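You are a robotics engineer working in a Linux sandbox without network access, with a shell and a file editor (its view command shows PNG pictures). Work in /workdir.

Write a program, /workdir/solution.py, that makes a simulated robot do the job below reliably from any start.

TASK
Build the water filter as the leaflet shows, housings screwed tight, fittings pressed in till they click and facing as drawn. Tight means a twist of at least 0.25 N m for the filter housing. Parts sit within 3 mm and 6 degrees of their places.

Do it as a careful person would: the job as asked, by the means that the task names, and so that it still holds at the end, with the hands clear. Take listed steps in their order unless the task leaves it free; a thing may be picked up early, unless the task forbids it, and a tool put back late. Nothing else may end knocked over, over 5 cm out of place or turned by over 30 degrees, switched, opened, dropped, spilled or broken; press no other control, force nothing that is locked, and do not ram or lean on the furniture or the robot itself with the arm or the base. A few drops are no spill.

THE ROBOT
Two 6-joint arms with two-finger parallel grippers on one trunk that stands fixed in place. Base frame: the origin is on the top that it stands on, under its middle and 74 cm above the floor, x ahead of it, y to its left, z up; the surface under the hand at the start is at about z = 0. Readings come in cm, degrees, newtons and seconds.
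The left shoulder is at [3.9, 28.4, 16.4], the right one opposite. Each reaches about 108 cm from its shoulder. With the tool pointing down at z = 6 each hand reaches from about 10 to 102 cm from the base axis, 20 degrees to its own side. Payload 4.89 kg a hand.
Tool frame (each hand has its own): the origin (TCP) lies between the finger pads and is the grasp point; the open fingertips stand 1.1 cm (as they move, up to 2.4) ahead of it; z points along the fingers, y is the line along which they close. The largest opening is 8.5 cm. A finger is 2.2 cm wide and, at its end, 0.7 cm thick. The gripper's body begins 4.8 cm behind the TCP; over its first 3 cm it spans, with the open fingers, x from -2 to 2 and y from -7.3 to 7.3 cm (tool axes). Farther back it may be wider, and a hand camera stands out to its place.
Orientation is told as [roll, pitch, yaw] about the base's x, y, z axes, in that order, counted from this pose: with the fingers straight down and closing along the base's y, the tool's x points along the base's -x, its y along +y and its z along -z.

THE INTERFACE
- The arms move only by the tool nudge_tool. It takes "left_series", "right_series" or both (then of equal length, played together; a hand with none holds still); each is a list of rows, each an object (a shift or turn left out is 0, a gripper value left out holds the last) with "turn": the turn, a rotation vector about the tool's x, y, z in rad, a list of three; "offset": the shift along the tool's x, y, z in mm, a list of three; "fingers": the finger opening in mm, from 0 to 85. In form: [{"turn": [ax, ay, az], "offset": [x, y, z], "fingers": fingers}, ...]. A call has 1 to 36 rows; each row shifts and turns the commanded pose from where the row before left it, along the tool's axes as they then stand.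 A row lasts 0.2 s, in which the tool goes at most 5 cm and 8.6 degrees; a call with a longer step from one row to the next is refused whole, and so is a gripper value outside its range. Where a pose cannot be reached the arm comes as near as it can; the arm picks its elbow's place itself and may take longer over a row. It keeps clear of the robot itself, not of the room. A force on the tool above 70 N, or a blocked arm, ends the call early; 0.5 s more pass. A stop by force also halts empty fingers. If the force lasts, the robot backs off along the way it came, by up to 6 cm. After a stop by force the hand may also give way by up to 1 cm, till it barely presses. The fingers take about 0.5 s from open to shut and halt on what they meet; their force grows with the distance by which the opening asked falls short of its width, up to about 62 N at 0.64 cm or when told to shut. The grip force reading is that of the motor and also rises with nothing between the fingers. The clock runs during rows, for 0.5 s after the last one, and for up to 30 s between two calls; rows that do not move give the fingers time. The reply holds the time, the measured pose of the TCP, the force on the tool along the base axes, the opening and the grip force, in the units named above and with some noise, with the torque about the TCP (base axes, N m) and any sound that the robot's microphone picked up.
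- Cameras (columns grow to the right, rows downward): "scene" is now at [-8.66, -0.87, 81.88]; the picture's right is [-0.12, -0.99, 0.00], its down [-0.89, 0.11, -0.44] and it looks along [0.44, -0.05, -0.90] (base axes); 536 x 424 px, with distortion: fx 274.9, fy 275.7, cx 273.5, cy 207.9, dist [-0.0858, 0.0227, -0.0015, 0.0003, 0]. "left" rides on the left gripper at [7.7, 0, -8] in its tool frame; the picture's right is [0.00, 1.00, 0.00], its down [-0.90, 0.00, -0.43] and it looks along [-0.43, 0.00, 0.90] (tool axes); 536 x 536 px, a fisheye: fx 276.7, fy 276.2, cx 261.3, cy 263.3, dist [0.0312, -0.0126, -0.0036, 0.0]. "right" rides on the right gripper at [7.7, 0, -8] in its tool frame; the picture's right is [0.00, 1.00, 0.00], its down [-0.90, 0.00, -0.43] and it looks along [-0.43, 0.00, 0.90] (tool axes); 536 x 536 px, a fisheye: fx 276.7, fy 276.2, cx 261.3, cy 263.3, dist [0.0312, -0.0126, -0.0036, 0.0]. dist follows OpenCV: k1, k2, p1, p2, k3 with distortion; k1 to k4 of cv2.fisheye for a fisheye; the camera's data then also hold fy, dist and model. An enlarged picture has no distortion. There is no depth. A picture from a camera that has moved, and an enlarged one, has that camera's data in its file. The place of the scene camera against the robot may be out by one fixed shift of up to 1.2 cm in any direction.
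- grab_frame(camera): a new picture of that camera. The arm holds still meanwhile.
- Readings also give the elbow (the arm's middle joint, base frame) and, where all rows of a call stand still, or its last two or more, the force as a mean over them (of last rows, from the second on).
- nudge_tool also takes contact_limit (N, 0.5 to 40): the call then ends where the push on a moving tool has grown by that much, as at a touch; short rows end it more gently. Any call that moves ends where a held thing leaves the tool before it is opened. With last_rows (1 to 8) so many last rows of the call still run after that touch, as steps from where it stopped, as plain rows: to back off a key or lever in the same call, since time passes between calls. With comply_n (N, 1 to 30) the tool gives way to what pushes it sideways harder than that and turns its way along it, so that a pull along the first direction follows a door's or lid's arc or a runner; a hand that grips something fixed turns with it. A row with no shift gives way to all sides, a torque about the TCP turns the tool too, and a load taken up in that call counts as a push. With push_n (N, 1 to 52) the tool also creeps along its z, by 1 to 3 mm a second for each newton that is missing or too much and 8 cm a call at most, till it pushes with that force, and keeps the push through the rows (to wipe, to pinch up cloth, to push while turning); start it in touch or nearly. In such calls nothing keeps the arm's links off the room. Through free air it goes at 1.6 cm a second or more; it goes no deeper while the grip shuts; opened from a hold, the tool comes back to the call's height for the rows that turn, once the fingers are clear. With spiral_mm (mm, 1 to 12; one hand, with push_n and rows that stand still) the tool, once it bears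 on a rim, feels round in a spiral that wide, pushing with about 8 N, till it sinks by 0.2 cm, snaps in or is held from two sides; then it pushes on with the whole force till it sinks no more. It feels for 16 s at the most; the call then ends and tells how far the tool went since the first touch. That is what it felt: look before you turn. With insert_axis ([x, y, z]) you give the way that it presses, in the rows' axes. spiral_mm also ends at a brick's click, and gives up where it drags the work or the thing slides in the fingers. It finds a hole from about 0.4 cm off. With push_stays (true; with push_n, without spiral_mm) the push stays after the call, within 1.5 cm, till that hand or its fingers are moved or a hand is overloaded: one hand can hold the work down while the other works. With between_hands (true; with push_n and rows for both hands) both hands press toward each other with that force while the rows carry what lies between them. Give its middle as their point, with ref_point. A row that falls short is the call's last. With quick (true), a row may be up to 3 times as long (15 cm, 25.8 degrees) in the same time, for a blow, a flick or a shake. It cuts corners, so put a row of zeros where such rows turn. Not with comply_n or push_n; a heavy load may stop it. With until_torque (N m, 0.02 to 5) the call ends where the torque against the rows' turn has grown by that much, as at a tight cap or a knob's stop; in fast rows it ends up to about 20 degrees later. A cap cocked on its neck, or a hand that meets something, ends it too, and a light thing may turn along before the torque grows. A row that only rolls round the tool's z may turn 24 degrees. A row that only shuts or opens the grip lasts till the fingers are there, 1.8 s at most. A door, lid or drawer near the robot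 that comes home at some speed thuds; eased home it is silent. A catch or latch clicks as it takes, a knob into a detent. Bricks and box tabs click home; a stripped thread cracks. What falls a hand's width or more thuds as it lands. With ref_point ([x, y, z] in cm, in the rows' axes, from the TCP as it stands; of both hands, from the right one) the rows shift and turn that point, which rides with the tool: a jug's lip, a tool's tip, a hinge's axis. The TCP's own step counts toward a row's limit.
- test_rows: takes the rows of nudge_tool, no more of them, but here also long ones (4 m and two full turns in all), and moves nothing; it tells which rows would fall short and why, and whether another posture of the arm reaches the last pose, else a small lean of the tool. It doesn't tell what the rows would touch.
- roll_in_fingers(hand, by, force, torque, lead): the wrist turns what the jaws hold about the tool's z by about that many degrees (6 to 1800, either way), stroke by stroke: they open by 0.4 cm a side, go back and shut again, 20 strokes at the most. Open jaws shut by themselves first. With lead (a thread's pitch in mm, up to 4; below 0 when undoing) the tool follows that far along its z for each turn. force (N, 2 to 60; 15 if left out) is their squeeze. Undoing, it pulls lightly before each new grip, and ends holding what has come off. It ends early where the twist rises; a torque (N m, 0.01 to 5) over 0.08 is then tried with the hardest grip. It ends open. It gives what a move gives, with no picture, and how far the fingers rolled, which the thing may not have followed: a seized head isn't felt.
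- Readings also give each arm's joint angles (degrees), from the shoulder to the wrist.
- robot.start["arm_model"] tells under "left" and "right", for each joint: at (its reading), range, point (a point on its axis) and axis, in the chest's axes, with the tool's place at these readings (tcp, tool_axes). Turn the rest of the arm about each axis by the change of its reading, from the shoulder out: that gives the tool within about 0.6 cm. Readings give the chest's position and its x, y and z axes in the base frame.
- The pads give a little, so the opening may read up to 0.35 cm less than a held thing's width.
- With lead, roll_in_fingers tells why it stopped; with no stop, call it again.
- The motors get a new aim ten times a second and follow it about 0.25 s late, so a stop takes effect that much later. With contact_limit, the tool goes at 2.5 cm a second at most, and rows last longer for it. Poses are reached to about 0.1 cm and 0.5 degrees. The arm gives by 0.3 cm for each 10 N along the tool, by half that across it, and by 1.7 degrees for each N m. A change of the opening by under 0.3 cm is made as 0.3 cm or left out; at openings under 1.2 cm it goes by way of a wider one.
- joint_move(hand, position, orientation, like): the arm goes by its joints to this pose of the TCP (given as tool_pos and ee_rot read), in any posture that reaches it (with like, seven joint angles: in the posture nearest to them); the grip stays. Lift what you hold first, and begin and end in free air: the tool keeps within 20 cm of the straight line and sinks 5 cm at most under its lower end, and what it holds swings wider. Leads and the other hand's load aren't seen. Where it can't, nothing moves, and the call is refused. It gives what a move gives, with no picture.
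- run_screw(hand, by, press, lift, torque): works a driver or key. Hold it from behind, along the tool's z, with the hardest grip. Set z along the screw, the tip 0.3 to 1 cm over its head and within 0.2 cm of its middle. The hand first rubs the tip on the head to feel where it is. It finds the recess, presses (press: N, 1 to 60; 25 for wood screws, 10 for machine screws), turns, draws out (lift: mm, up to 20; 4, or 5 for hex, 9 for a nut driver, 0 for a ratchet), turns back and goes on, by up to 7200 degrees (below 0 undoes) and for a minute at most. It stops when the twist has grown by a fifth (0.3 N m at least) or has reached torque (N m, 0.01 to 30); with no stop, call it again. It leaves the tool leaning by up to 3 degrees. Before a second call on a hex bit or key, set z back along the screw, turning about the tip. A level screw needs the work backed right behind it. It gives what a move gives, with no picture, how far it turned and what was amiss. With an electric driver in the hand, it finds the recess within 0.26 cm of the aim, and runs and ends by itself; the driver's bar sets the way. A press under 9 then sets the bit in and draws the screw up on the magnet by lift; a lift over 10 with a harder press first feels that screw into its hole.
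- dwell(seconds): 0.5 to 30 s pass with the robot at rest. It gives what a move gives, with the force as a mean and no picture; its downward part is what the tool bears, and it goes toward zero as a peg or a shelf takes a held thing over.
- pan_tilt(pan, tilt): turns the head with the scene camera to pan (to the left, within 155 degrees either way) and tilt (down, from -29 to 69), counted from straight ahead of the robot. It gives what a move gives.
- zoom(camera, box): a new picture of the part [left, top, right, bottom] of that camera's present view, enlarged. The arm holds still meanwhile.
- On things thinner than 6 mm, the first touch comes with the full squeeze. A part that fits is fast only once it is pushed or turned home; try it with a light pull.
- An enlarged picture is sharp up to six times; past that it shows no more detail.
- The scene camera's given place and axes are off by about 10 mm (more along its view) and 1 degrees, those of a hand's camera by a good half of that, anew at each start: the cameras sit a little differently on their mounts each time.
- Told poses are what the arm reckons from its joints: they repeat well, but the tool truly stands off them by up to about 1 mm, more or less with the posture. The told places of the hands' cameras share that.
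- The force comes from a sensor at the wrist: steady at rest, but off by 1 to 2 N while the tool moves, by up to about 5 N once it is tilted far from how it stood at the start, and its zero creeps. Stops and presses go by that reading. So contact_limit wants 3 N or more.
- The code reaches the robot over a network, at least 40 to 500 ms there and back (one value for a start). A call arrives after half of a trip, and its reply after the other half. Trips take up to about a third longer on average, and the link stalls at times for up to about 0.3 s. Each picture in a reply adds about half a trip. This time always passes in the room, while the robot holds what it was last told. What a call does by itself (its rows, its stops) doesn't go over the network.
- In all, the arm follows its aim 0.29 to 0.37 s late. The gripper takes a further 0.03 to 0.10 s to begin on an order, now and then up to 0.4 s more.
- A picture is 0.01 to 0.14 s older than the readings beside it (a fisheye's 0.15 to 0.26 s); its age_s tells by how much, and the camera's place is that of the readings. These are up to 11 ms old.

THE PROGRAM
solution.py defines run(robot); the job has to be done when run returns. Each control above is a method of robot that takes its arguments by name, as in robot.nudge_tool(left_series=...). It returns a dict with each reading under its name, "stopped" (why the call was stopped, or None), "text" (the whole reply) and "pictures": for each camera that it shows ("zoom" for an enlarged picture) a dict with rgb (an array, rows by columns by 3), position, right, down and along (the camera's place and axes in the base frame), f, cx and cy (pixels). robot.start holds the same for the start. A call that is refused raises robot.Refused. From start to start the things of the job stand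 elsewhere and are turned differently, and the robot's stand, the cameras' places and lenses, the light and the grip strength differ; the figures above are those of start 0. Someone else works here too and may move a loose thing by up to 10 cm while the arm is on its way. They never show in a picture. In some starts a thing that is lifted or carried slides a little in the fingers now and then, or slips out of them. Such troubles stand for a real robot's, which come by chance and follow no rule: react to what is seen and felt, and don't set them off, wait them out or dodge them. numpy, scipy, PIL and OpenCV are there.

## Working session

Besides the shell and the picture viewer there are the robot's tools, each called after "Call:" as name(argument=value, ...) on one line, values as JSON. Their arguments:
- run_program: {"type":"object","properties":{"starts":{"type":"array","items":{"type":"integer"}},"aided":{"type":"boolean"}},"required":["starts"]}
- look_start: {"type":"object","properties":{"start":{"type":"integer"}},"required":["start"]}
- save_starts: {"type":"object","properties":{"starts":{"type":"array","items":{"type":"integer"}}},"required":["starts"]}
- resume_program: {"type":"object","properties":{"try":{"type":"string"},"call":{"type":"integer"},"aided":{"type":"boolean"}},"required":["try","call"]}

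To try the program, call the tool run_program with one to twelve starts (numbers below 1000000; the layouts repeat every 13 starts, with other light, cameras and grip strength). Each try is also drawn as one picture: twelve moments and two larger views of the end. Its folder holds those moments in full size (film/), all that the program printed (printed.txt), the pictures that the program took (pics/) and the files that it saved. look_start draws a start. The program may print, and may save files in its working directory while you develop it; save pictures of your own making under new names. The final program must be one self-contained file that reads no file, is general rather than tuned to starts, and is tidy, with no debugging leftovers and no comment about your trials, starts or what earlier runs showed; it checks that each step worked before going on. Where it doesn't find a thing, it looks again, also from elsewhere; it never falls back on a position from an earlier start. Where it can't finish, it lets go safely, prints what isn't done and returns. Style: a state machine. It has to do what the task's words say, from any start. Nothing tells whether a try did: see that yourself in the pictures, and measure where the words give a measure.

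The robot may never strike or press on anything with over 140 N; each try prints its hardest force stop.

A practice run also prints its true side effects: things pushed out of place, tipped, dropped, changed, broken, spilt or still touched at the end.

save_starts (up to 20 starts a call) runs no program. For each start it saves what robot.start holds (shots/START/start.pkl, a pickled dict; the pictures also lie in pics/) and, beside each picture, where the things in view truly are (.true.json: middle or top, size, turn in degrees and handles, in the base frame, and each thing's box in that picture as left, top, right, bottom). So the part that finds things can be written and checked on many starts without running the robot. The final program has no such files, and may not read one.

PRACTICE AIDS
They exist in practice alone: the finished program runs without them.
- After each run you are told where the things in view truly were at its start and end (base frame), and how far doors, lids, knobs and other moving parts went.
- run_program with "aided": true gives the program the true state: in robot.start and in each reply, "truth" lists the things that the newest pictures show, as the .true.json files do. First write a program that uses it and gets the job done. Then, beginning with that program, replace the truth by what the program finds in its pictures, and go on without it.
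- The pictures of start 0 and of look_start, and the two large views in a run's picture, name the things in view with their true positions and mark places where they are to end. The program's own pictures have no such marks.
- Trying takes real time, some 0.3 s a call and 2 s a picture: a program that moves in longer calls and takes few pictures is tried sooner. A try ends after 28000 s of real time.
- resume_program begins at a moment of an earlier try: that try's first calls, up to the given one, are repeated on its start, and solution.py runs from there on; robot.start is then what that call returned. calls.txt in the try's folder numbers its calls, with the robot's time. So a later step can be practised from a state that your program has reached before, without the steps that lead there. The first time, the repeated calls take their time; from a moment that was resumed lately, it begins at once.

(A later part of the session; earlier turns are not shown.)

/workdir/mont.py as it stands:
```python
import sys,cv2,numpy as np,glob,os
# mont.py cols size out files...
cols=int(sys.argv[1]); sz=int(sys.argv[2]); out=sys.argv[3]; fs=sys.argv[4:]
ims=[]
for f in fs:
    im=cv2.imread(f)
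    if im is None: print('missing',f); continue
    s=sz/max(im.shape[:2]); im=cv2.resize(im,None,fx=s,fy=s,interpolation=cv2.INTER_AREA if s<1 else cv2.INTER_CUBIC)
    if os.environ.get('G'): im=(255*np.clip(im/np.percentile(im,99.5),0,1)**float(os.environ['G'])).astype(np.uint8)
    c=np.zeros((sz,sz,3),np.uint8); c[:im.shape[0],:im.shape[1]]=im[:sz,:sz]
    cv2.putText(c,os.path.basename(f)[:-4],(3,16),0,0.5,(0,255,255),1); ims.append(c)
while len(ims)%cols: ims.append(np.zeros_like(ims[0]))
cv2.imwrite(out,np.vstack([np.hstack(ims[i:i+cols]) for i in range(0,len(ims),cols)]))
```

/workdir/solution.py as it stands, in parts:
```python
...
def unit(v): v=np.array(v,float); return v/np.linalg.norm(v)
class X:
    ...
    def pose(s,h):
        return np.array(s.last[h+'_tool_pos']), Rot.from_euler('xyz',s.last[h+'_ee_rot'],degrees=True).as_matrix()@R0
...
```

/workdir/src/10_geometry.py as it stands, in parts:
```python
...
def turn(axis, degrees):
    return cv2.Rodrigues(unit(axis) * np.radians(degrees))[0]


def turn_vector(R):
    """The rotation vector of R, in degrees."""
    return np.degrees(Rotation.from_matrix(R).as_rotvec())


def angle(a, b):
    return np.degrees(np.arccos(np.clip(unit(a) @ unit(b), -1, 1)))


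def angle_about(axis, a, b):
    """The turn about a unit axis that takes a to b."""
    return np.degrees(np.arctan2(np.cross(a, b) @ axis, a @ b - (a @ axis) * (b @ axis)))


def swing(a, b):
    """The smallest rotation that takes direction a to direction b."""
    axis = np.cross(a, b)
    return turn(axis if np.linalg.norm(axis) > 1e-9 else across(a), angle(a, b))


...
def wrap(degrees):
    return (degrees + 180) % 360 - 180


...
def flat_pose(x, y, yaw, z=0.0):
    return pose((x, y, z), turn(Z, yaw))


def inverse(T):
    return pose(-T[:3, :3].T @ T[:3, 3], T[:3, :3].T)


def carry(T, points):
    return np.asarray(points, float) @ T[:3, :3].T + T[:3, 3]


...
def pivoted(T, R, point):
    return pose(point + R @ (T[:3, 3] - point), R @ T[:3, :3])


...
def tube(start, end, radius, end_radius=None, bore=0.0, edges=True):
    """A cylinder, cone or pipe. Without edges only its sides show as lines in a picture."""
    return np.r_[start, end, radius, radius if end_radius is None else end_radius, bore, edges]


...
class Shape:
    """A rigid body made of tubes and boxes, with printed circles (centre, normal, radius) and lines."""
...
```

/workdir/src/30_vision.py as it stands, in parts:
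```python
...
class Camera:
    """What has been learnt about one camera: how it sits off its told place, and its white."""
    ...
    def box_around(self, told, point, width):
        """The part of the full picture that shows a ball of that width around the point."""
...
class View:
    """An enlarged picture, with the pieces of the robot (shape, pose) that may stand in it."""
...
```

```bash
cd /workdir; cat > src/40_arm.py <<'E'
# ------------------------------------------------------------------------------------ the arms

DOWN = np.diag([-1.0, 1.0, -1.0])
PAD_LENGTH, PAD_HALF_WIDTH, WIDEST = 3.75, 1.1, 8.5
CAMERA_MOUNT = pose((7.7, 0, -8), np.array([[0, 1, 0], [-0.9015, 0, -0.4329], [-0.4329, 0, 0.9015]]).T)
ROW_SHIFT, ROW_TURN, ROWS_PER_CALL = 4.6, 8.2, 36


def fingertip(opening):
    """How far the fingertips stand ahead of the TCP."""
    return np.sqrt(5.715 ** 2 - (opening / 2 - 0.535) ** 2) - 3.265


class Gripper:
    """The gripper at one opening: as a shape that hides things, and as balls that may not touch any."""

    _known = {}

    @classmethod
    def at(cls, opening):
        opening = round(float(np.clip(opening, 0, WIDEST)) * 20) / 20
        if opening not in cls._known:
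            cls._known[opening] = cls(opening)
        return cls._known[opening]

    def __init__(self, opening):
        y, tip = opening / 2, fingertip(opening)
        knuckle, pivot = np.array([0, y + 0.8, tip - 4.5]), np.array([0, 1.3, -8.0])
        elbow = np.array([0, y + 2.75, tip - 5.25])
        crank = np.array([0, np.interp(opening, (0, 4, 8.5), (5.8, 6.3, 6.6)), -6.5 - 0.29 * opening])
        pad = [(x, y + dy, tip - dz, 0) for x in (-1.1, -0.37, 0.37, 1.1) for dy in (0, 0.7)
               for dz in (0, 0.55, 1.2, 2.0, 2.9, PAD_LENGTH)]
        finger = [(x, y + 1.35, tip - dz, 0) for x in (-0.8, 0, 0.8) for dz in (0.75, 1.5, 2.4, 3.3)]
        for start, end, count, spread in ((knuckle, pivot, 6, (-1.3, 0, 1.3)), (knuckle, elbow, 3, (-0.7, 0.7)),
                                          (elbow, crank, 5, (-0.6, 0.6))):
            for k, centre in enumerate(np.linspace(start, end, count)):
                finger += [np.r_[centre + X * x * (0.65 if k == 0 else 1), 0.65] for x in spread]
        finger += [(0, 1, -6.4, 1.6), (0, 2.4, -8.5, 2.1), (-3.9, 0.8, -9.9, 1.7), (-3.9, 0.8, -11.3, 1.7),
                   (8.2, 0.9, -10.2, 1.95), (2.3, 1.6, -11.7, 1.3), (-2.3, 1.6, -11.7, 1.3)]
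        half = np.vstack([pad, finger])
        self.balls = np.vstack([half, half * (1, -1, 1, 1), [(5.3, 0, -12, 1)],
                                [(0, 0, z, 4) for z in (-13.5, -16, -19, -22)]])
        self.on_pad = np.zeros(len(self.balls), bool)
        self.on_pad[:len(pad)] = self.on_pad[len(half):len(half) + len(pad)] = True
        boxes = [box((-1.15, s * y, tip - PAD_LENGTH - 0.5), (1.15, s * (y + 1.4), tip)) for s in (-1, 1)]
        boxes.append(box((-2, -2.6, -11), (2, 2.6, -4.8)))
        tubes = [tube((a + X * x) * (1, s, 1), (b + X * x) * (1, s, 1), 0.75) for s in (-1, 1)
                 for a, b, x in ((knuckle, pivot, 1.25), (knuckle, pivot, 0), (knuckle, elbow, 0.7), (elbow, crank, 0.6))]
        self.shape = Shape(tubes, boxes)


class Link:
    """The line to the robot. It keeps the newest readings."""

    def __init__(self, robot):
        self.robot, self.readings = robot, robot.start

    def call(self, tool, **arguments):
        reply = getattr(self.robot, tool)(**arguments)
        if 'left_tool_pos' in reply:
            self.readings = reply
        return reply


class Arm:
    """One arm: its readings, its kinematics, and moves along given poses."""

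    def __init__(self, link, side):
        self.link, self.side = link, side
        start = link.robot.start
        model, self.real = start['arm_model'][side], [0, 1, 3, 4, 5, 6]
        chest = pose(start['chest position'], np.array(start['chest axes']).T)
        self.points = carry(chest, model['point'])[self.real]
        self.axes = unit(np.array(model['axis'])[self.real] @ chest[:3, :3].T)
        self.zero, self.limits = np.array(model['at'])[self.real], np.array(model['range'])[self.real]
        self.home = chest @ pose(model['tcp'], Rotation.from_matrix(np.array(model['tool_axes']).T).as_matrix())
        p, a = self.points, self.axes
        self.wrist = p[5] + a[5] * ((p[4] - p[5]) @ a[5])
        self.outward = 1 if side == 'left' else -1
        self.aim, self.opening = self.T, self.width
        self.camera = Camera(side, start['pictures'][side])

    def reading(self, name):
        return np.array(self.link.readings[f'{self.side}_{name}'], float)

    @property
    def T(self):
        return pose(self.reading('tool_pos'), Rotation.from_euler('xyz', self.reading('ee_rot'), True).as_matrix() @ DOWN)

    @property
    def q(self):
        return self.reading('joint angles')[self.real]

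    @property
    def width(self):
        return float(self.reading('grip_width'))

    def joints(self, T, margin=4.0):
        """The joint angles for a tool pose in the arm's usual posture; None if it can't be taken."""
        p, a = self.points, self.axes
        G = T @ inverse(self.home)
        wrist = carry(G, self.wrist)
        out, offset = (wrist - p[0]) * (1, 1, 0), (self.wrist - p[0]) @ a[1]
        if np.linalg.norm(out) < abs(offset) + 3:
            return None
        lean = np.degrees(np.arccos(offset / np.linalg.norm(out)))
        t0 = angle_about(a[0], a[1], out) - lean * np.sign(angle_about(a[0], a[1], self.wrist - p[0]))
        back = turn(a[0], -t0)
        wrist, R = p[0] + back @ (wrist - p[0]), back @ G[:3, :3]
        hinge = np.cross(a[1], R @ a[5])
        if np.linalg.norm(hinge) < 0.25:
            return None
        bend = angle_about(a[1], a[4], unit(hinge) * np.sign(a[4] @ np.cross(a[1], a[5])))
        level = turn(a[1], bend)
        t4 = angle_about(a[4], a[5], level.T @ R @ a[5])
        t5 = angle_about(a[5], a[4], turn(a[4], -t4) @ level.T @ R @ a[4])
        upper, fore, span = (v - a[1] * (v @ a[1]) for v in
                             (p[2] - p[1], p[3] - p[2], wrist + level @ (p[3] - self.wrist) - p[1]))
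        cos = (span @ span - upper @ upper - fore @ fore) / (2 * np.linalg.norm(upper) * np.linalg.norm(fore))
        if abs(cos) > 0.97:
            return None
        rest = angle_about(a[1], upper, fore)
        fold = np.sign(rest) * np.degrees(np.arccos(cos)) - rest
        t1 = angle_about(a[1], upper + turn(a[1], fold) @ fore, span)
        q = self.zero + [t0, t1, fold * np.sign(a[2] @ a[1]), (bend - t1 - fold) * np.sign(a[3] @ a[1]), t4, t5]
        middle = self.limits.mean(axis=1)
        q = middle + wrap(q - middle)
        return q if ((q > self.limits[:, 0] + margin) & (q < self.limits[:, 1] - margin)).all() else None

    def bones(self, q):
        """The links as (start, end, radius), from the foot to the wrist."""
        p, frames, G = self.points, [], np.eye(4)
        for point, axis, degrees in zip(p, self.axes, q - self.zero):
            G = G @ pivoted(np.eye(4), turn(axis, degrees), point)
            frames.append(G)
        shoulder, elbow, forearm, hinge, wrist = (carry(frames[k], v) for k, v in
                                                  ((0, p[1]), (1, p[2]), (2, p[3]), (3, p[4]), (4, self.wrist)))
        upper = carry(frames[1], p[2] + self.axes[1] * ((p[1] - p[2]) @ self.axes[1]))
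        return [(p[0] * (1, 1, 0), p[0], 7.0), (p[0], shoulder, 7.0), (shoulder, upper, 6.0), (upper, elbow, 6.5),
                (elbow, forearm, 4.6), (forearm, hinge, 4.6), (hinge - 0.15 * (wrist - hinge), wrist, 4.6)]

    def balls(self, q, first=0):
        return np.vstack([np.c_[np.linspace(a, b, n), np.full(n, r)] for a, b, r in self.bones(q)[first:]
                          for n in [2 + int(np.linalg.norm(b - a) / r)]])

    def pieces(self):
        """The arm and its gripper as they now stand, as (shape, pose)."""
        links = Shape([tube(a - r * unit(b - a), b + r * unit(b - a), r) for a, b, r in self.bones(self.q)])
        return [(links, np.eye(4)), (Gripper.at(self.width).shape, self.T)]

    def rolled(self, T, last_joint):
        """T turned about the tool's z so that the last joint stands at that angle."""
        q = self.joints(T, -6)
        if q is None:
            return None
        return T @ pose(R=turn(Z, (last_joint - q[5]) * np.sign(self.axes[5] @ self.home[:3, 2])))

    def line(self, A, B, spacing=1.5):
        """Poses along the straight way from A to B, on which the last joint stays within its range."""
        qa, qb = self.joints(A, -6), self.joints(B, -6)
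        if qa is None or qb is None:
            return None
        tilt = turn_vector(swing(A[:3, 2], B[:3, 2]))
        n = int(max(np.linalg.norm(B[:3, 3] - A[:3, 3]) / spacing, np.linalg.norm(tilt) / 2.5,
                    abs(qb[5] - qa[5]) / 2.5)) + 1
        poses = []
        for s in np.arange(1, n) / n:
            R = Rotation.from_rotvec(tilt * s, True).as_matrix() @ A[:3, :3]
            poses.append(self.rolled(pose(A[:3, 3] + s * (B[:3, 3] - A[:3, 3]), R), qa[5] + s * (qb[5] - qa[5])))
            if poses[-1] is None:
                return None
        return poses + [B]

    def rows(self, poses, opening=None):
        rows, last = [], self.aim
        for T in poses:
            step = inverse(last) @ T
            rows.append({'offset': (10 * step[:3, 3]).tolist(), 'turn': np.radians(turn_vector(step[:3, :3])).tolist()})
            if opening is not None:
                rows[-1]['fingers'] = 10 * float(np.clip(opening, 0, WIDEST))
            last = T
        return rows

    def play(self, poses, opening=None, **options):
        """Moves through the poses, one row each. Returns the last reply."""
        for k in range(0, len(poses), ROWS_PER_CALL):
            batch = poses[k:k + ROWS_PER_CALL]
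            reply = self.link.call('nudge_tool', **{self.side + '_series': self.rows(batch, opening)}, **options)
            self.opening = self.opening if opening is None else opening
            self.aim = batch[-1]
            if reply['stopped'] or 'measured one' in reply['text'] or 'push_n' in options or 'comply_n' in options:
                self.aim = self.T
                break
        return reply

    def straight(self, T, stride=2.5, opening=None, rest=0, **options):
        """A short straight move, followed by `rest` rows of standing still."""
        A = self.aim
        spin = turn_vector(A[:3, :3].T @ T[:3, :3])
        n = int(max(np.linalg.norm(T[:3, 3] - A[:3, 3]) / stride, np.linalg.norm(spin) / ROW_TURN)) + 1
        poses = [pose(A[:3, 3] + s * (T[:3, 3] - A[:3, 3]), A[:3, :3] @ Rotation.from_rotvec(spin * s, True).as_matrix())
                 for s in np.arange(1, n + 1) / n]
        return self.play(poses + [T] * rest, opening, **options)

    def fingers(self, opening):
        return self.play([self.aim], opening)


def paced(start, poses, strides):
    """Picks from closely spaced poses those that make rows of at most the given strides."""
    rows, last = [], start
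    for T, ahead, stride in zip(poses, poses[1:], strides):
        step = inverse(last) @ ahead
        if np.linalg.norm(step[:3, 3]) > stride or np.linalg.norm(turn_vector(step[:3, :3])) > ROW_TURN:
            rows.append(T)
            last = T
    return rows + poses[-1:]


E
cat > exp/d0.py <<'E'

# ---- dev helpers
import pickle,time
np.set_printoptions(suppress=True,precision=3,linewidth=170)
def show(T): return '%s tilt %.1f yaw %.1f'%(T[:3,3].round(2),angle(T[:3,2],Z),np.degrees(np.arctan2(T[1,0],T[0,0])))
class Dev:
    def __init__(s,robot):
        s.link=Link(robot); s.arms={h:Arm(s.link,h) for h in('left','right')}; s.log=[]
    def go(s,h,T,opening=None,rest=2):
        a=s.arms[h]; P=a.line(a.aim,T)
        if P is None: print('no path',show(T)); return False
        r=a.play(paced(a.aim,P,[ROW_SHIFT]*len(P))+[T]*rest,opening)
        e=inverse(T)@a.T
        if r['stopped'] or np.linalg.norm(e[:3,3])>.15: print('go',r['stopped'],e[:3,3],turn_vector(e[:3,:3]),a.q,a.joints(T),r['text'][:200] if np.linalg.norm(e[:3,3])>.5 else '')
        return True
    def zoom(s,h,P,w,name):
        a=s.arms[h]
        pic=s.link.call('zoom',camera=h,box=a.camera.box_around(a.T@CAMERA_MOUNT,np.array(P,float),w))['pictures']['zoom']
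        s.log.append(dict(name=name,hand=h,pic=pic,T={k:b.T for k,b in s.arms.items()},q={k:b.q for k,b in s.arms.items()},w=a.width))
        cv2.imwrite(name+'.png',pic['rgb'][...,::-1])
        return View(a.camera,pic,[p for b in s.arms.values() for p in b.pieces()])
    def look(s,h,P,dist,az,el,name,w,roll=0):
        R=turn(Z,az+180)@turn(Y,25.65-el)@DOWN
        al=R@CAMERA_MOUNT[:3,2]; R=turn(al,roll)@R
        if s.go(h,pose(np.array(P)-al*dist-R@CAMERA_MOUNT[:3,3],R)): return s.zoom(h,P,w,name)
    def save(s): pickle.dump(s.log,open('log.pkl','wb'))
E
cat > build.sh <<'E'
#!/bin/bash
cd /workdir; cat src/*.py "$@" > solution.py; python3 -m py_compile solution.py
E
chmod +x build.sh
python3 - <<'E'
from ov import *
class Rb: pass
r=Rb(); r.start=pickle.load(open('shots/12/start.pkl','rb'))
a=Arm(Link(r),'left')
L=pickle.load(open('runs/007_start12/log.pkl','rb'))
t=time.time()
for l in L[:12]: print(np.round(a.joints(pose(*l['pose']),-6)-np.array(l['q'])[a.real],1),end=' ')
print(time.time()-t)
r.start=pickle.load(open('shots/11/start.pkl','rb'))
a=Arm(Link(r),'right')
for l in pickle.load(open('runs/006_start11/log.pkl','rb'))[:6]: print(np.round(a.joints(pose(*l['pose']),-6)-np.array(l['q'])[a.real],1),end=' ')
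print()
# table corners from scene pictures
for s,pts in [(0,[(105,135),(65,350),(402,98),(484,297)]),(8,[(104,110),(55,315),(409,113),(467,327)]),(6,[(100,95),(52,335),(415,70),(490,290)]),(11,[(170,125),(80,357),(437,130),(525,363)])]:
    c=pickle.load(open(f'shots/{s}/start.pkl','rb'))['pictures']['scene']
    u=cv2.undistortPoints(np.array(pts,float)[:,None],np.array([[c['f'],0,c['cx']],[0,c['fy'],c['cy']],[0,0,1]]),c['dist'])[:,0]
    d=np.c_[u,np.ones(4)]@np.array([c['right'],c['down'],c['along']])
    print(s,(c['position']-d*c['position'][2]/d[:,2:])[:,:2].round(0).tolist())
E
cat > exp/e3.py <<'E'
def run(robot):
    d=Dev(robot); T={t['name']:t for t in robot.start['truth']}; h='right'; a=d.arms[h]
    d.go('left',pose([40,38,36],DOWN))
    b=T['water filter base']; B=flat_pose(*b['centre'][:2],b['yaw']); c=carry(B,[0,0,4])
    for i,(az,el,dist,roll,w) in enumerate([(180,0,45,0,40),(100,35,38,0,38),(260,35,38,0,38),(180,0,26,90,28),(180,0,26,-90,28),(90,40,22,0,24),(270,40,22,0,24),(180,30,22,0,24)]):
        d.look(h,c+[4,0,0],dist,az,el,f'b{i}',w,roll)
    d.go(h,pose([22,-16,28],DOWN))
    for i,w in enumerate([8.5,5,2,0]):
        a.fingers(w); a.straight(a.aim,rest=2); d.zoom(h,carry(a.T,[0,0,.5]),w+5,f'f{i}')
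    a.fingers(8.5)
    r=d.link.call('test_rows',right_series=[dict(offset=[300,150,100])]); print(r)
    r=d.link.call('test_rows',right_series=[dict(offset=[0,0,10])]); print(r)
    d.look(h,[0,0,22],52,-20,70,'mast',60)
    d.go(h,pose([35,-25,36],DOWN))
    d.look(h,[60,0,10],48,180,40,'leaf',50)
    for i,(az,el) in enumerate([(180,0),(90,30),(140,30)]): d.look(h,[38,-35,2],46,az,el,f'rb{i}',36)
    for n,k,w in [('elbow','inlet elbow',7),('gauge','pressure gauge',8)]:
        for i,(az,el) in enumerate([(180,0),(90,25)]): d.look(h,T[k]['centre'],33,az,el,f'{n}{i}',w)
    d.look(h,[37,-31,9],38,180,0,'spout0',22)
    d.look(h,[37,-31,9],38,90,40,'spout1',22)
    d.go(h,pose([45,-30,36],DOWN)); 
    d.look(h,[37,-31,9],36,20,55,'spout2',22)
    d.go(h,pose([45,-30,36],DOWN)); d.go(h,pose([40,-38,36],DOWN))
    h='left'
    for i,(az,el) in enumerate([(180,0),(270,30),(220,30)]): d.look(h,[38,28,2],46,az,el,f'lb{i}',36)
    for i,(az,el) in enumerate([(180,0),(250,35)]): d.look(h,[35.6,14.1,1.2],26,az,el,f'plug{i}',5)
    for i,(az,el,dist,roll,w) in enumerate([(180,0,45,0,40),(100,35,38,0,38),(260,35,38,0,38),(180,0,26,90,28),(180,0,26,-90,28),(90,40,22,0,24),(270,40,22,0,24),(180,30,22,0,24)]):
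        d.look(h,c+[4,0,0],dist,az,el,f'lbase{i}',w,roll)
    a=d.arms[h]; d.go(h,pose([22,12,28],DOWN))
    for i,w in enumerate([8.5,5,2,0]):
        a.fingers(w); a.straight(a.aim,rest=2); d.zoom(h,carry(a.T,[0,0,.5]),w+5,f'lf{i}')
    d.save()
E
./build.sh exp/d0.py exp/e3.py
```

```text
[-0.  0.  0. -0.  0.  0.] [ 0. -0.  0. -0. -0.  0.] [-0.  -0.  -0.1 -0.1 -0.  -0. ] [ 0.  -0.   0.   0.   0.  -0.1] [ 0.1  0.   0.  -0.   0.1  0.1] [-0.   0.  -0.1 -0.   0.  -0.1] [-0. -0.  0. -0. -0. -0.] [ 0.  -0.   0.  -0.  -0.1  0. ] [-0.   0.1 -0.1  0.   0.  -0. ] [-0.1  0.   0.  -0.  -0.  -0. ] [-0.  -0.1 -0.  -0.1  0.  -0.1] [-0.1  0.  -0.  -0.   0.  -0. ] 0.006234645843505859
[-0.  0.  0.  0. -0. -0.] [ 0.  -0.   0.1  0.   0.   0. ] [-0.   0.  -0.1 -0.   0.   0. ] [ 0.   0.  -0.   0.  -0.1  0. ] [ 0.  0. -0.  0.  0. -0.] [ 0.  0.  0. -0. -0.  0.] 
0 [[71.0, 57.0], [-6.0, 57.0], [76.0, -66.0], [-6.0, -65.0]]
8 [[83.0, 79.0], [-3.0, 66.0], [83.0, -58.0], [-4.0, -57.0]]
6 [[75.0, 58.0], [-10.0, 61.0], [75.0, -66.0], [-10.0, -64.0]]
11 [[79.0, 57.0], [-18.0, 58.0], [86.0, -72.0], [-10.0, -76.0]]
```

Call:
run_program(starts=[7], aided=true)

```text
start 7: the program ran to its end; ended at 196 s after 100 calls; force stops 0; side effects: none; picture: runs/008_start7/film.png
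truly, at the start (base frame, cm): water filter base middle [25.7, -0.1, 2.5], turned -179.0 degrees; red gasket middle [29.2, 36.3, 2.1], turned -90.0 degrees; white filter cartridge middle [43.9, 16.6, 5.3], turned -32.0 degrees; blue cartridge plug middle [38.7, 30.3, 2.2], turned -80.0 degrees; red gasket middle [29.2, 28.5, 2.1], turned -90.0 degrees; black filter cartridge middle [45.5, 23.0, 5.3], turned 46.0 degrees; blue cartridge plug middle [50.2, 39.9, 1.2], turned -160.0 degrees; red gasket middle [29.2, 20.7, 2.1], turned -90.0 degrees; green filter cartridge middle [46.9, 29.5, 5.3], turned -104.0 degrees; blue cartridge plug middle [35.6, 14.1, 1.2], turned 159.0 degrees; filter housing middle [46.4, -25.8, 3.7], turned -82.0 degrees; filter housing middle [45.0, -35.5, 6.0], turned -89.0 degrees; filter housing middle [48.4, -43.6, 3.7], turned 59.0 degrees; inlet elbow middle [29.4, -27.5, 1.9], turned 110.0 degrees; pressure gauge middle [40.0, -37.9, 1.9], turned -88.0 degrees; filter spout middle [36.6, -31.6, 9.6], turned -89.0 degrees
truly, at the end (base frame, cm): water filter base middle [25.7, -0.1, 2.5], turned -179.0 degrees; red gasket middle [29.2, 36.3, 2.1], turned -90.0 degrees; white filter cartridge middle [43.9, 16.6, 5.3], turned -32.0 degrees; blue cartridge plug middle [38.7, 30.3, 2.2], turned -80.0 degrees; red gasket middle [29.2, 28.5, 2.1], turned -90.0 degrees; black filter cartridge middle [45.5, 23.0, 5.3], turned 46.0 degrees; blue cartridge plug middle [50.2, 39.9, 1.2], turned -160.0 degrees; red gasket middle [29.2, 20.7, 2.1], turned -90.0 degrees; green filter cartridge middle [46.9, 29.5, 5.3], turned -104.0 degrees; blue cartridge plug middle [35.6, 14.1, 1.2], turned 159.0 degrees; spout collar middle [29.5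, -43.3, 2.3], turned -89.0 degrees; filter housing middle [46.4, -25.8, 3.7], turned -82.0 degrees; filter housing middle [45.0, -35.5, 6.0], turned -89.0 degrees; filter housing middle [48.4, -43.6, 3.7], turned 59.0 degrees; inlet elbow middle [29.4, -27.5, 1.9], turned 110.0 degrees; pressure gauge middle [40.0, -37.9, 1.9], turned -88.0 degrees
8, 1.8, 6.1], 'yaw': -88.0, 'tilt': 90, 'foot_top_z': [1.0, 2.8]}, {'name': 'filter spout', 'centre': [36.6, -31.6, 9.6], 'size': [7.6, 2.0, 16.6], 'yaw': -89.0, 'tilt': 1, 'foot_top_z': [1.3, 18.0]}], 'pictures': {}}
{'stopped': None, 'text': 'every row is in reach', 'every row is in reach': '', 'truth': [{'name': 'water filter base', 'centre': [25.7, -0.1, 2.5], 'size': [34.0, 9.6, 5.0], 'yaw': -179.0, 'tilt': 0, 'foot_top_z': [0.0, 5.0]}, {'name': 'red gasket', 'centre': [29.2, 36.3, 2.1], 'size': [5.3, 5.3, 0.5], 'yaw': -90.0, 'tilt': 0, 'foot_top_z': [1.8, 2.3]}, {'name': 'white filter cartridge', 'centre': [43.9, 16.6, 5.3], 'size': [3.3, 3.3, 8.5], 'yaw': -32.0, 'tilt': 0, 'foot_top_z': [1.0, 9.5]}, {'name': 'blue cartridge plug', 'centre': [38.7, 30.3, 2.2], 'size': [3.0, 2.9, 2.3], 'yaw': -80.0, 'tilt': 0, 'foot_top_z': [1.0, 3.3]}, {'name': 'red gasket', 'centre': [29.2, 28.5, 2.1], 'size': [5.3, 5.3, 0.5], 'yaw': -90.0, 'tilt': 0, 'foot_top_z': [1.8, 2.3]}, {'name': 'black filter cartridge', 'centre': [45.5, 23.0, 5.3], 'size': [3.3, 3.3, 8.5], 'yaw': 46.0, 'tilt': 0, 'foot_top_z': [1.0, 9.5]}, {'name': 'blue cartridge plug', 'centre': [50.2, 39.9, 1.2], 'size': [3.0, 2.9, 2.3], 'yaw': -160.0, 'tilt': 7, 'foot_top_z': [-0.2, 2.6]}, {'name': 'red gasket', 'centre': [29.2, 20.7, 2.1], 'size': [5.3, 5.3, 0.5], 'yaw': -90.0, 'tilt': 0, 'foot_top_z': [1.8, 2.3]}, {'name': 'green filter cartridge', 'centre': [46.9, 29.5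, 5.3], 'size': [3.3, 3.3, 8.5], 'yaw': -104.0, 'tilt': 0, 'foot_top_z': [1.0, 9.5]}, {'name': 'blue cartridge plug', 'centre': [35.6, 14.1, 1.2], 'size': [3.0, 2.9, 2.3], 'yaw': 159.0, 'tilt': 122, 'foot_top_z': [-0.6, 3.1]}, {'name': 'filter housing', 'centre': [46.4, -25.8, 3.7], 'size': [5.3, 5.3, 10.0], 'yaw': -82.0, 'tilt': 90, 'foot_top_z': [1.0, 6.3]}, {'name': 'filter housing', 'centre': [45.0, -35.5, 6.0], 'size': [5.3, 5.3, 10.0], 'yaw': -89.0, 'tilt': 0, 'foot_top_z': [1.0, 11.0]}, {'name': 'filter housing', 'centre': [48.4, -43.6, 3.7], 'size': [5.3, 5.3, 10.0], 'yaw': 59.0, 'tilt': 90, 'foot_top_z': [1.0, 6.3]}, {'name': 'inlet elbow', 'centre': [29.4, -27.5, 1.9], 'size': [4.1, 2.0, 4.2], 'yaw': 110.0, 'tilt': 90, 'foot_top_z': [0.8, 3.0]}, {'name': 'pressure gauge', 'centre': [40.0, -37.9, 1.9], 'size': [3.8, 1.8, 6.1], 'yaw': -88.0, 'tilt': 90, 'foot_top_z': [1.0, 2.8]}, {'name': 'filter spout', 'centre': [36.6, -31.6, 9.6], 'size': [7.6, 2.0, 16.6], 'yaw': -89.0, 'tilt': 1, 'foot_top_z': [1.3, 18.0]}], 'pictures': {}}
```

```bash
cd /workdir; cd runs/008_start7; cut -c1-420 printed.txt | grep -v "every row"; G=0.8 python3 ../../mont.py 4 400 ../../v/a.png f?.png lf?.png mast.png leaf.png rb0.png lb0.png lb1.png spout?.png
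```

```text
{'stopped': None, 'text': "right hand would fall short: row 1 (row 1: the arm would meet the robot's body; short by 10.1 cm and 0.0 degrees; no clear posture reaches the last pose from here; it does with the tool turned by [21.0, -21.0, 0.0] degrees about the base axes)", 'right hand would fall short': "row 1 (row 1: the arm would meet the robot's body; short by 10.1 cm and 0.0 degrees; no clear posture reaches the l
```

View /workdir/v/a.png

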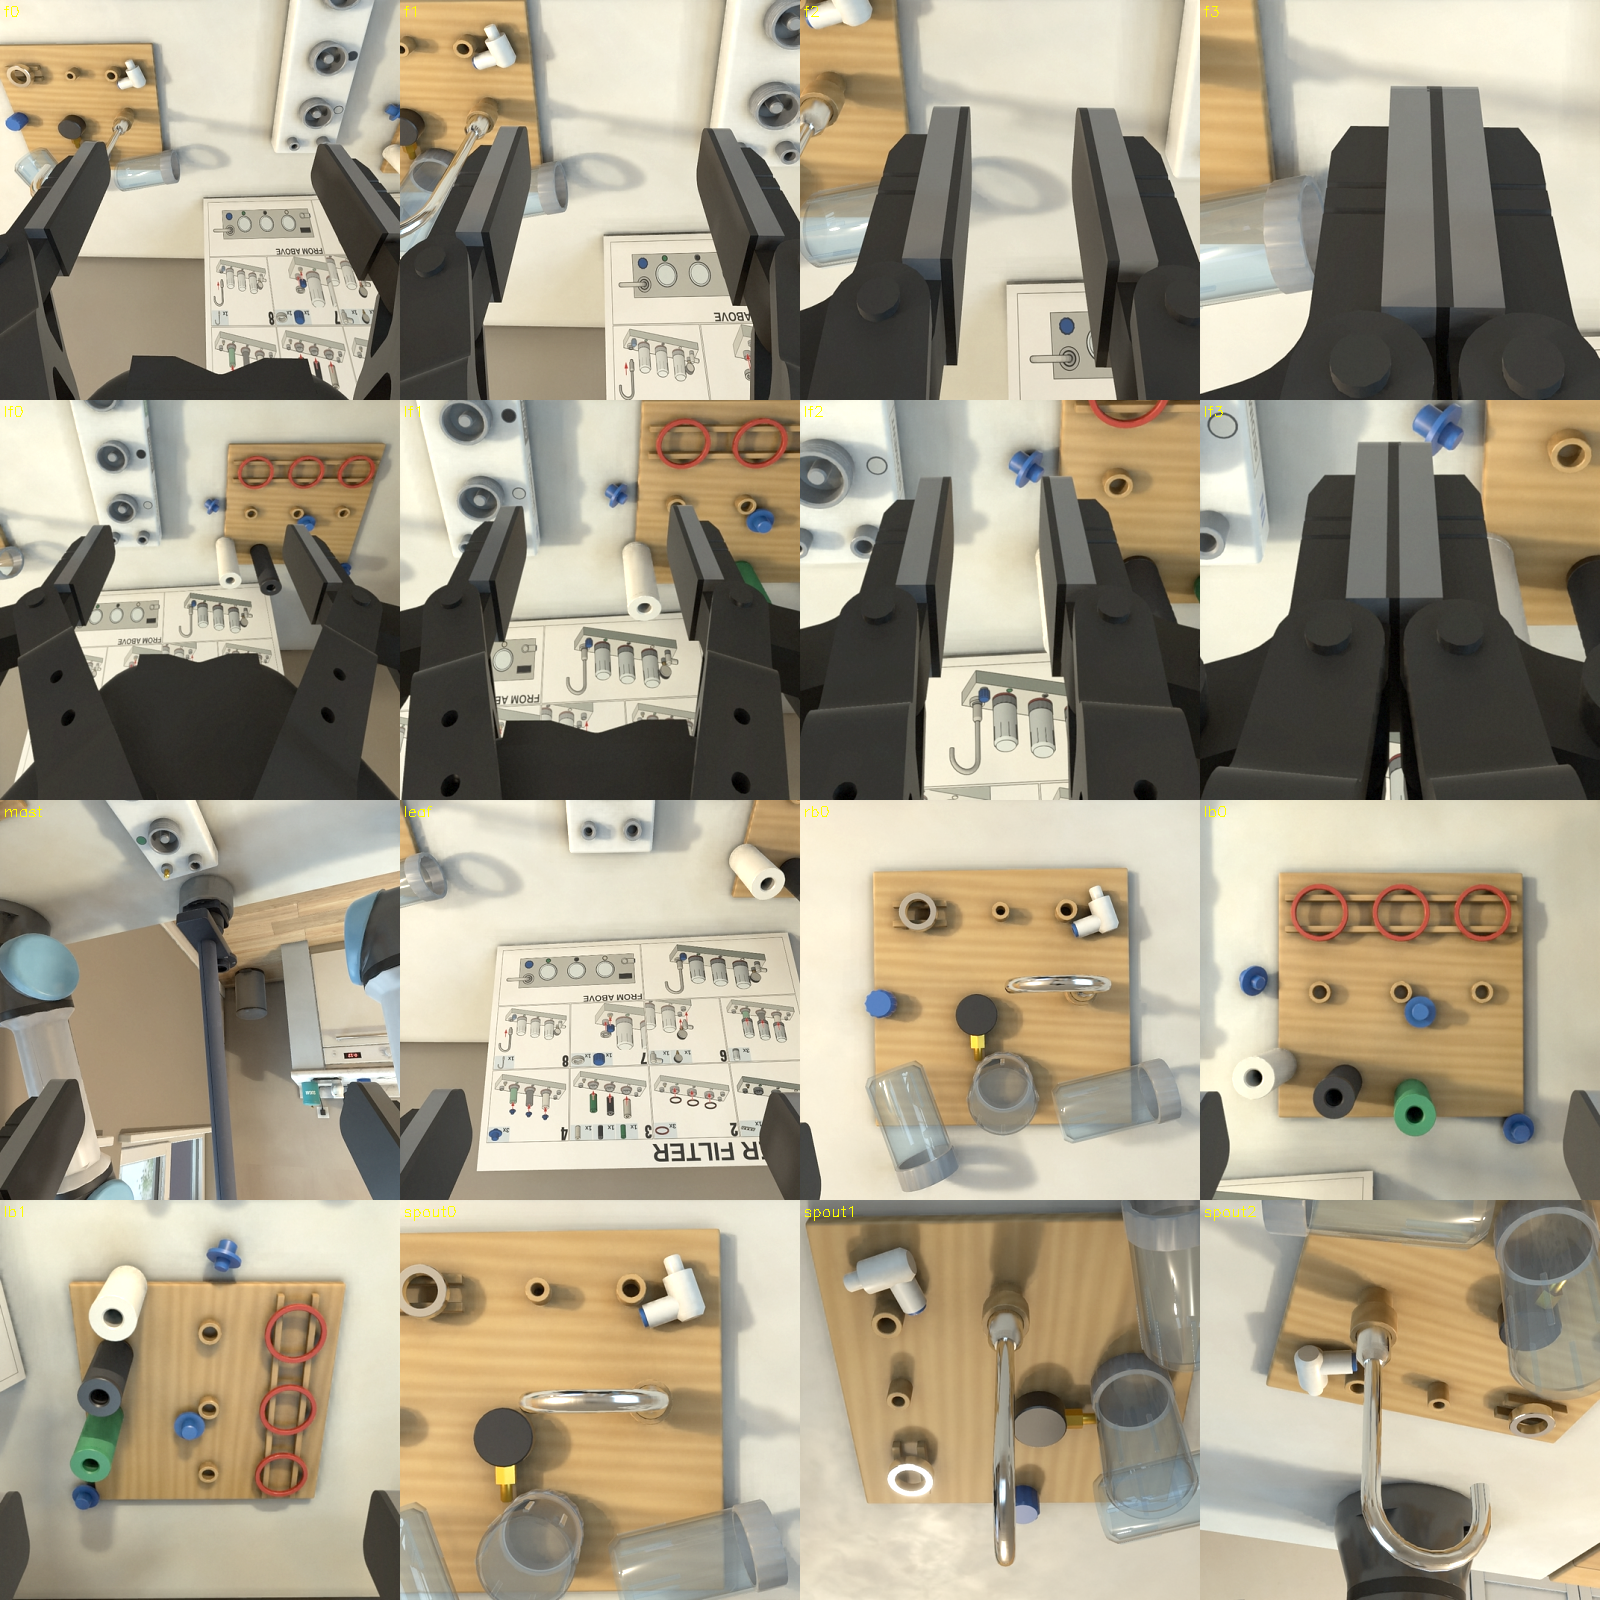

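```bash
cd /workdir; ls; ls src exp runs; wc -l src/*.py; cat build.sh
```

```text
__pycache__
build.sh
cal11.pkl
cal12.npy
cal12.pkl
exp
meas1.py
meas2.py
mk.sh
mont.py
ov.py
pics
rect.py
runs
shots
solution.py
src
start0
v
exp:
base.py
d0.py
e1.py
e2.py
e3.py

runs:
002_start0
003_start4
004_start0
004_start1
004_start10
004_start11
004_start12
004_start2
004_start3
004_start5
004_start6
004_start7
004_start8
004_start9
006_start11
007_start12
008_start7

src:
00_head.py
10_geometry.py
20_parts.py
30_vision.py
40_arm.py
   13 src/00_head.py
  204 src/10_geometry.py
   22 src/20_parts.py
  198 src/30_vision.py
  219 src/40_arm.py
  656 total
#!/bin/bash
cd /workdir; cat src/*.py "$@" > solution.py; python3 -m py_compile solution.py
```

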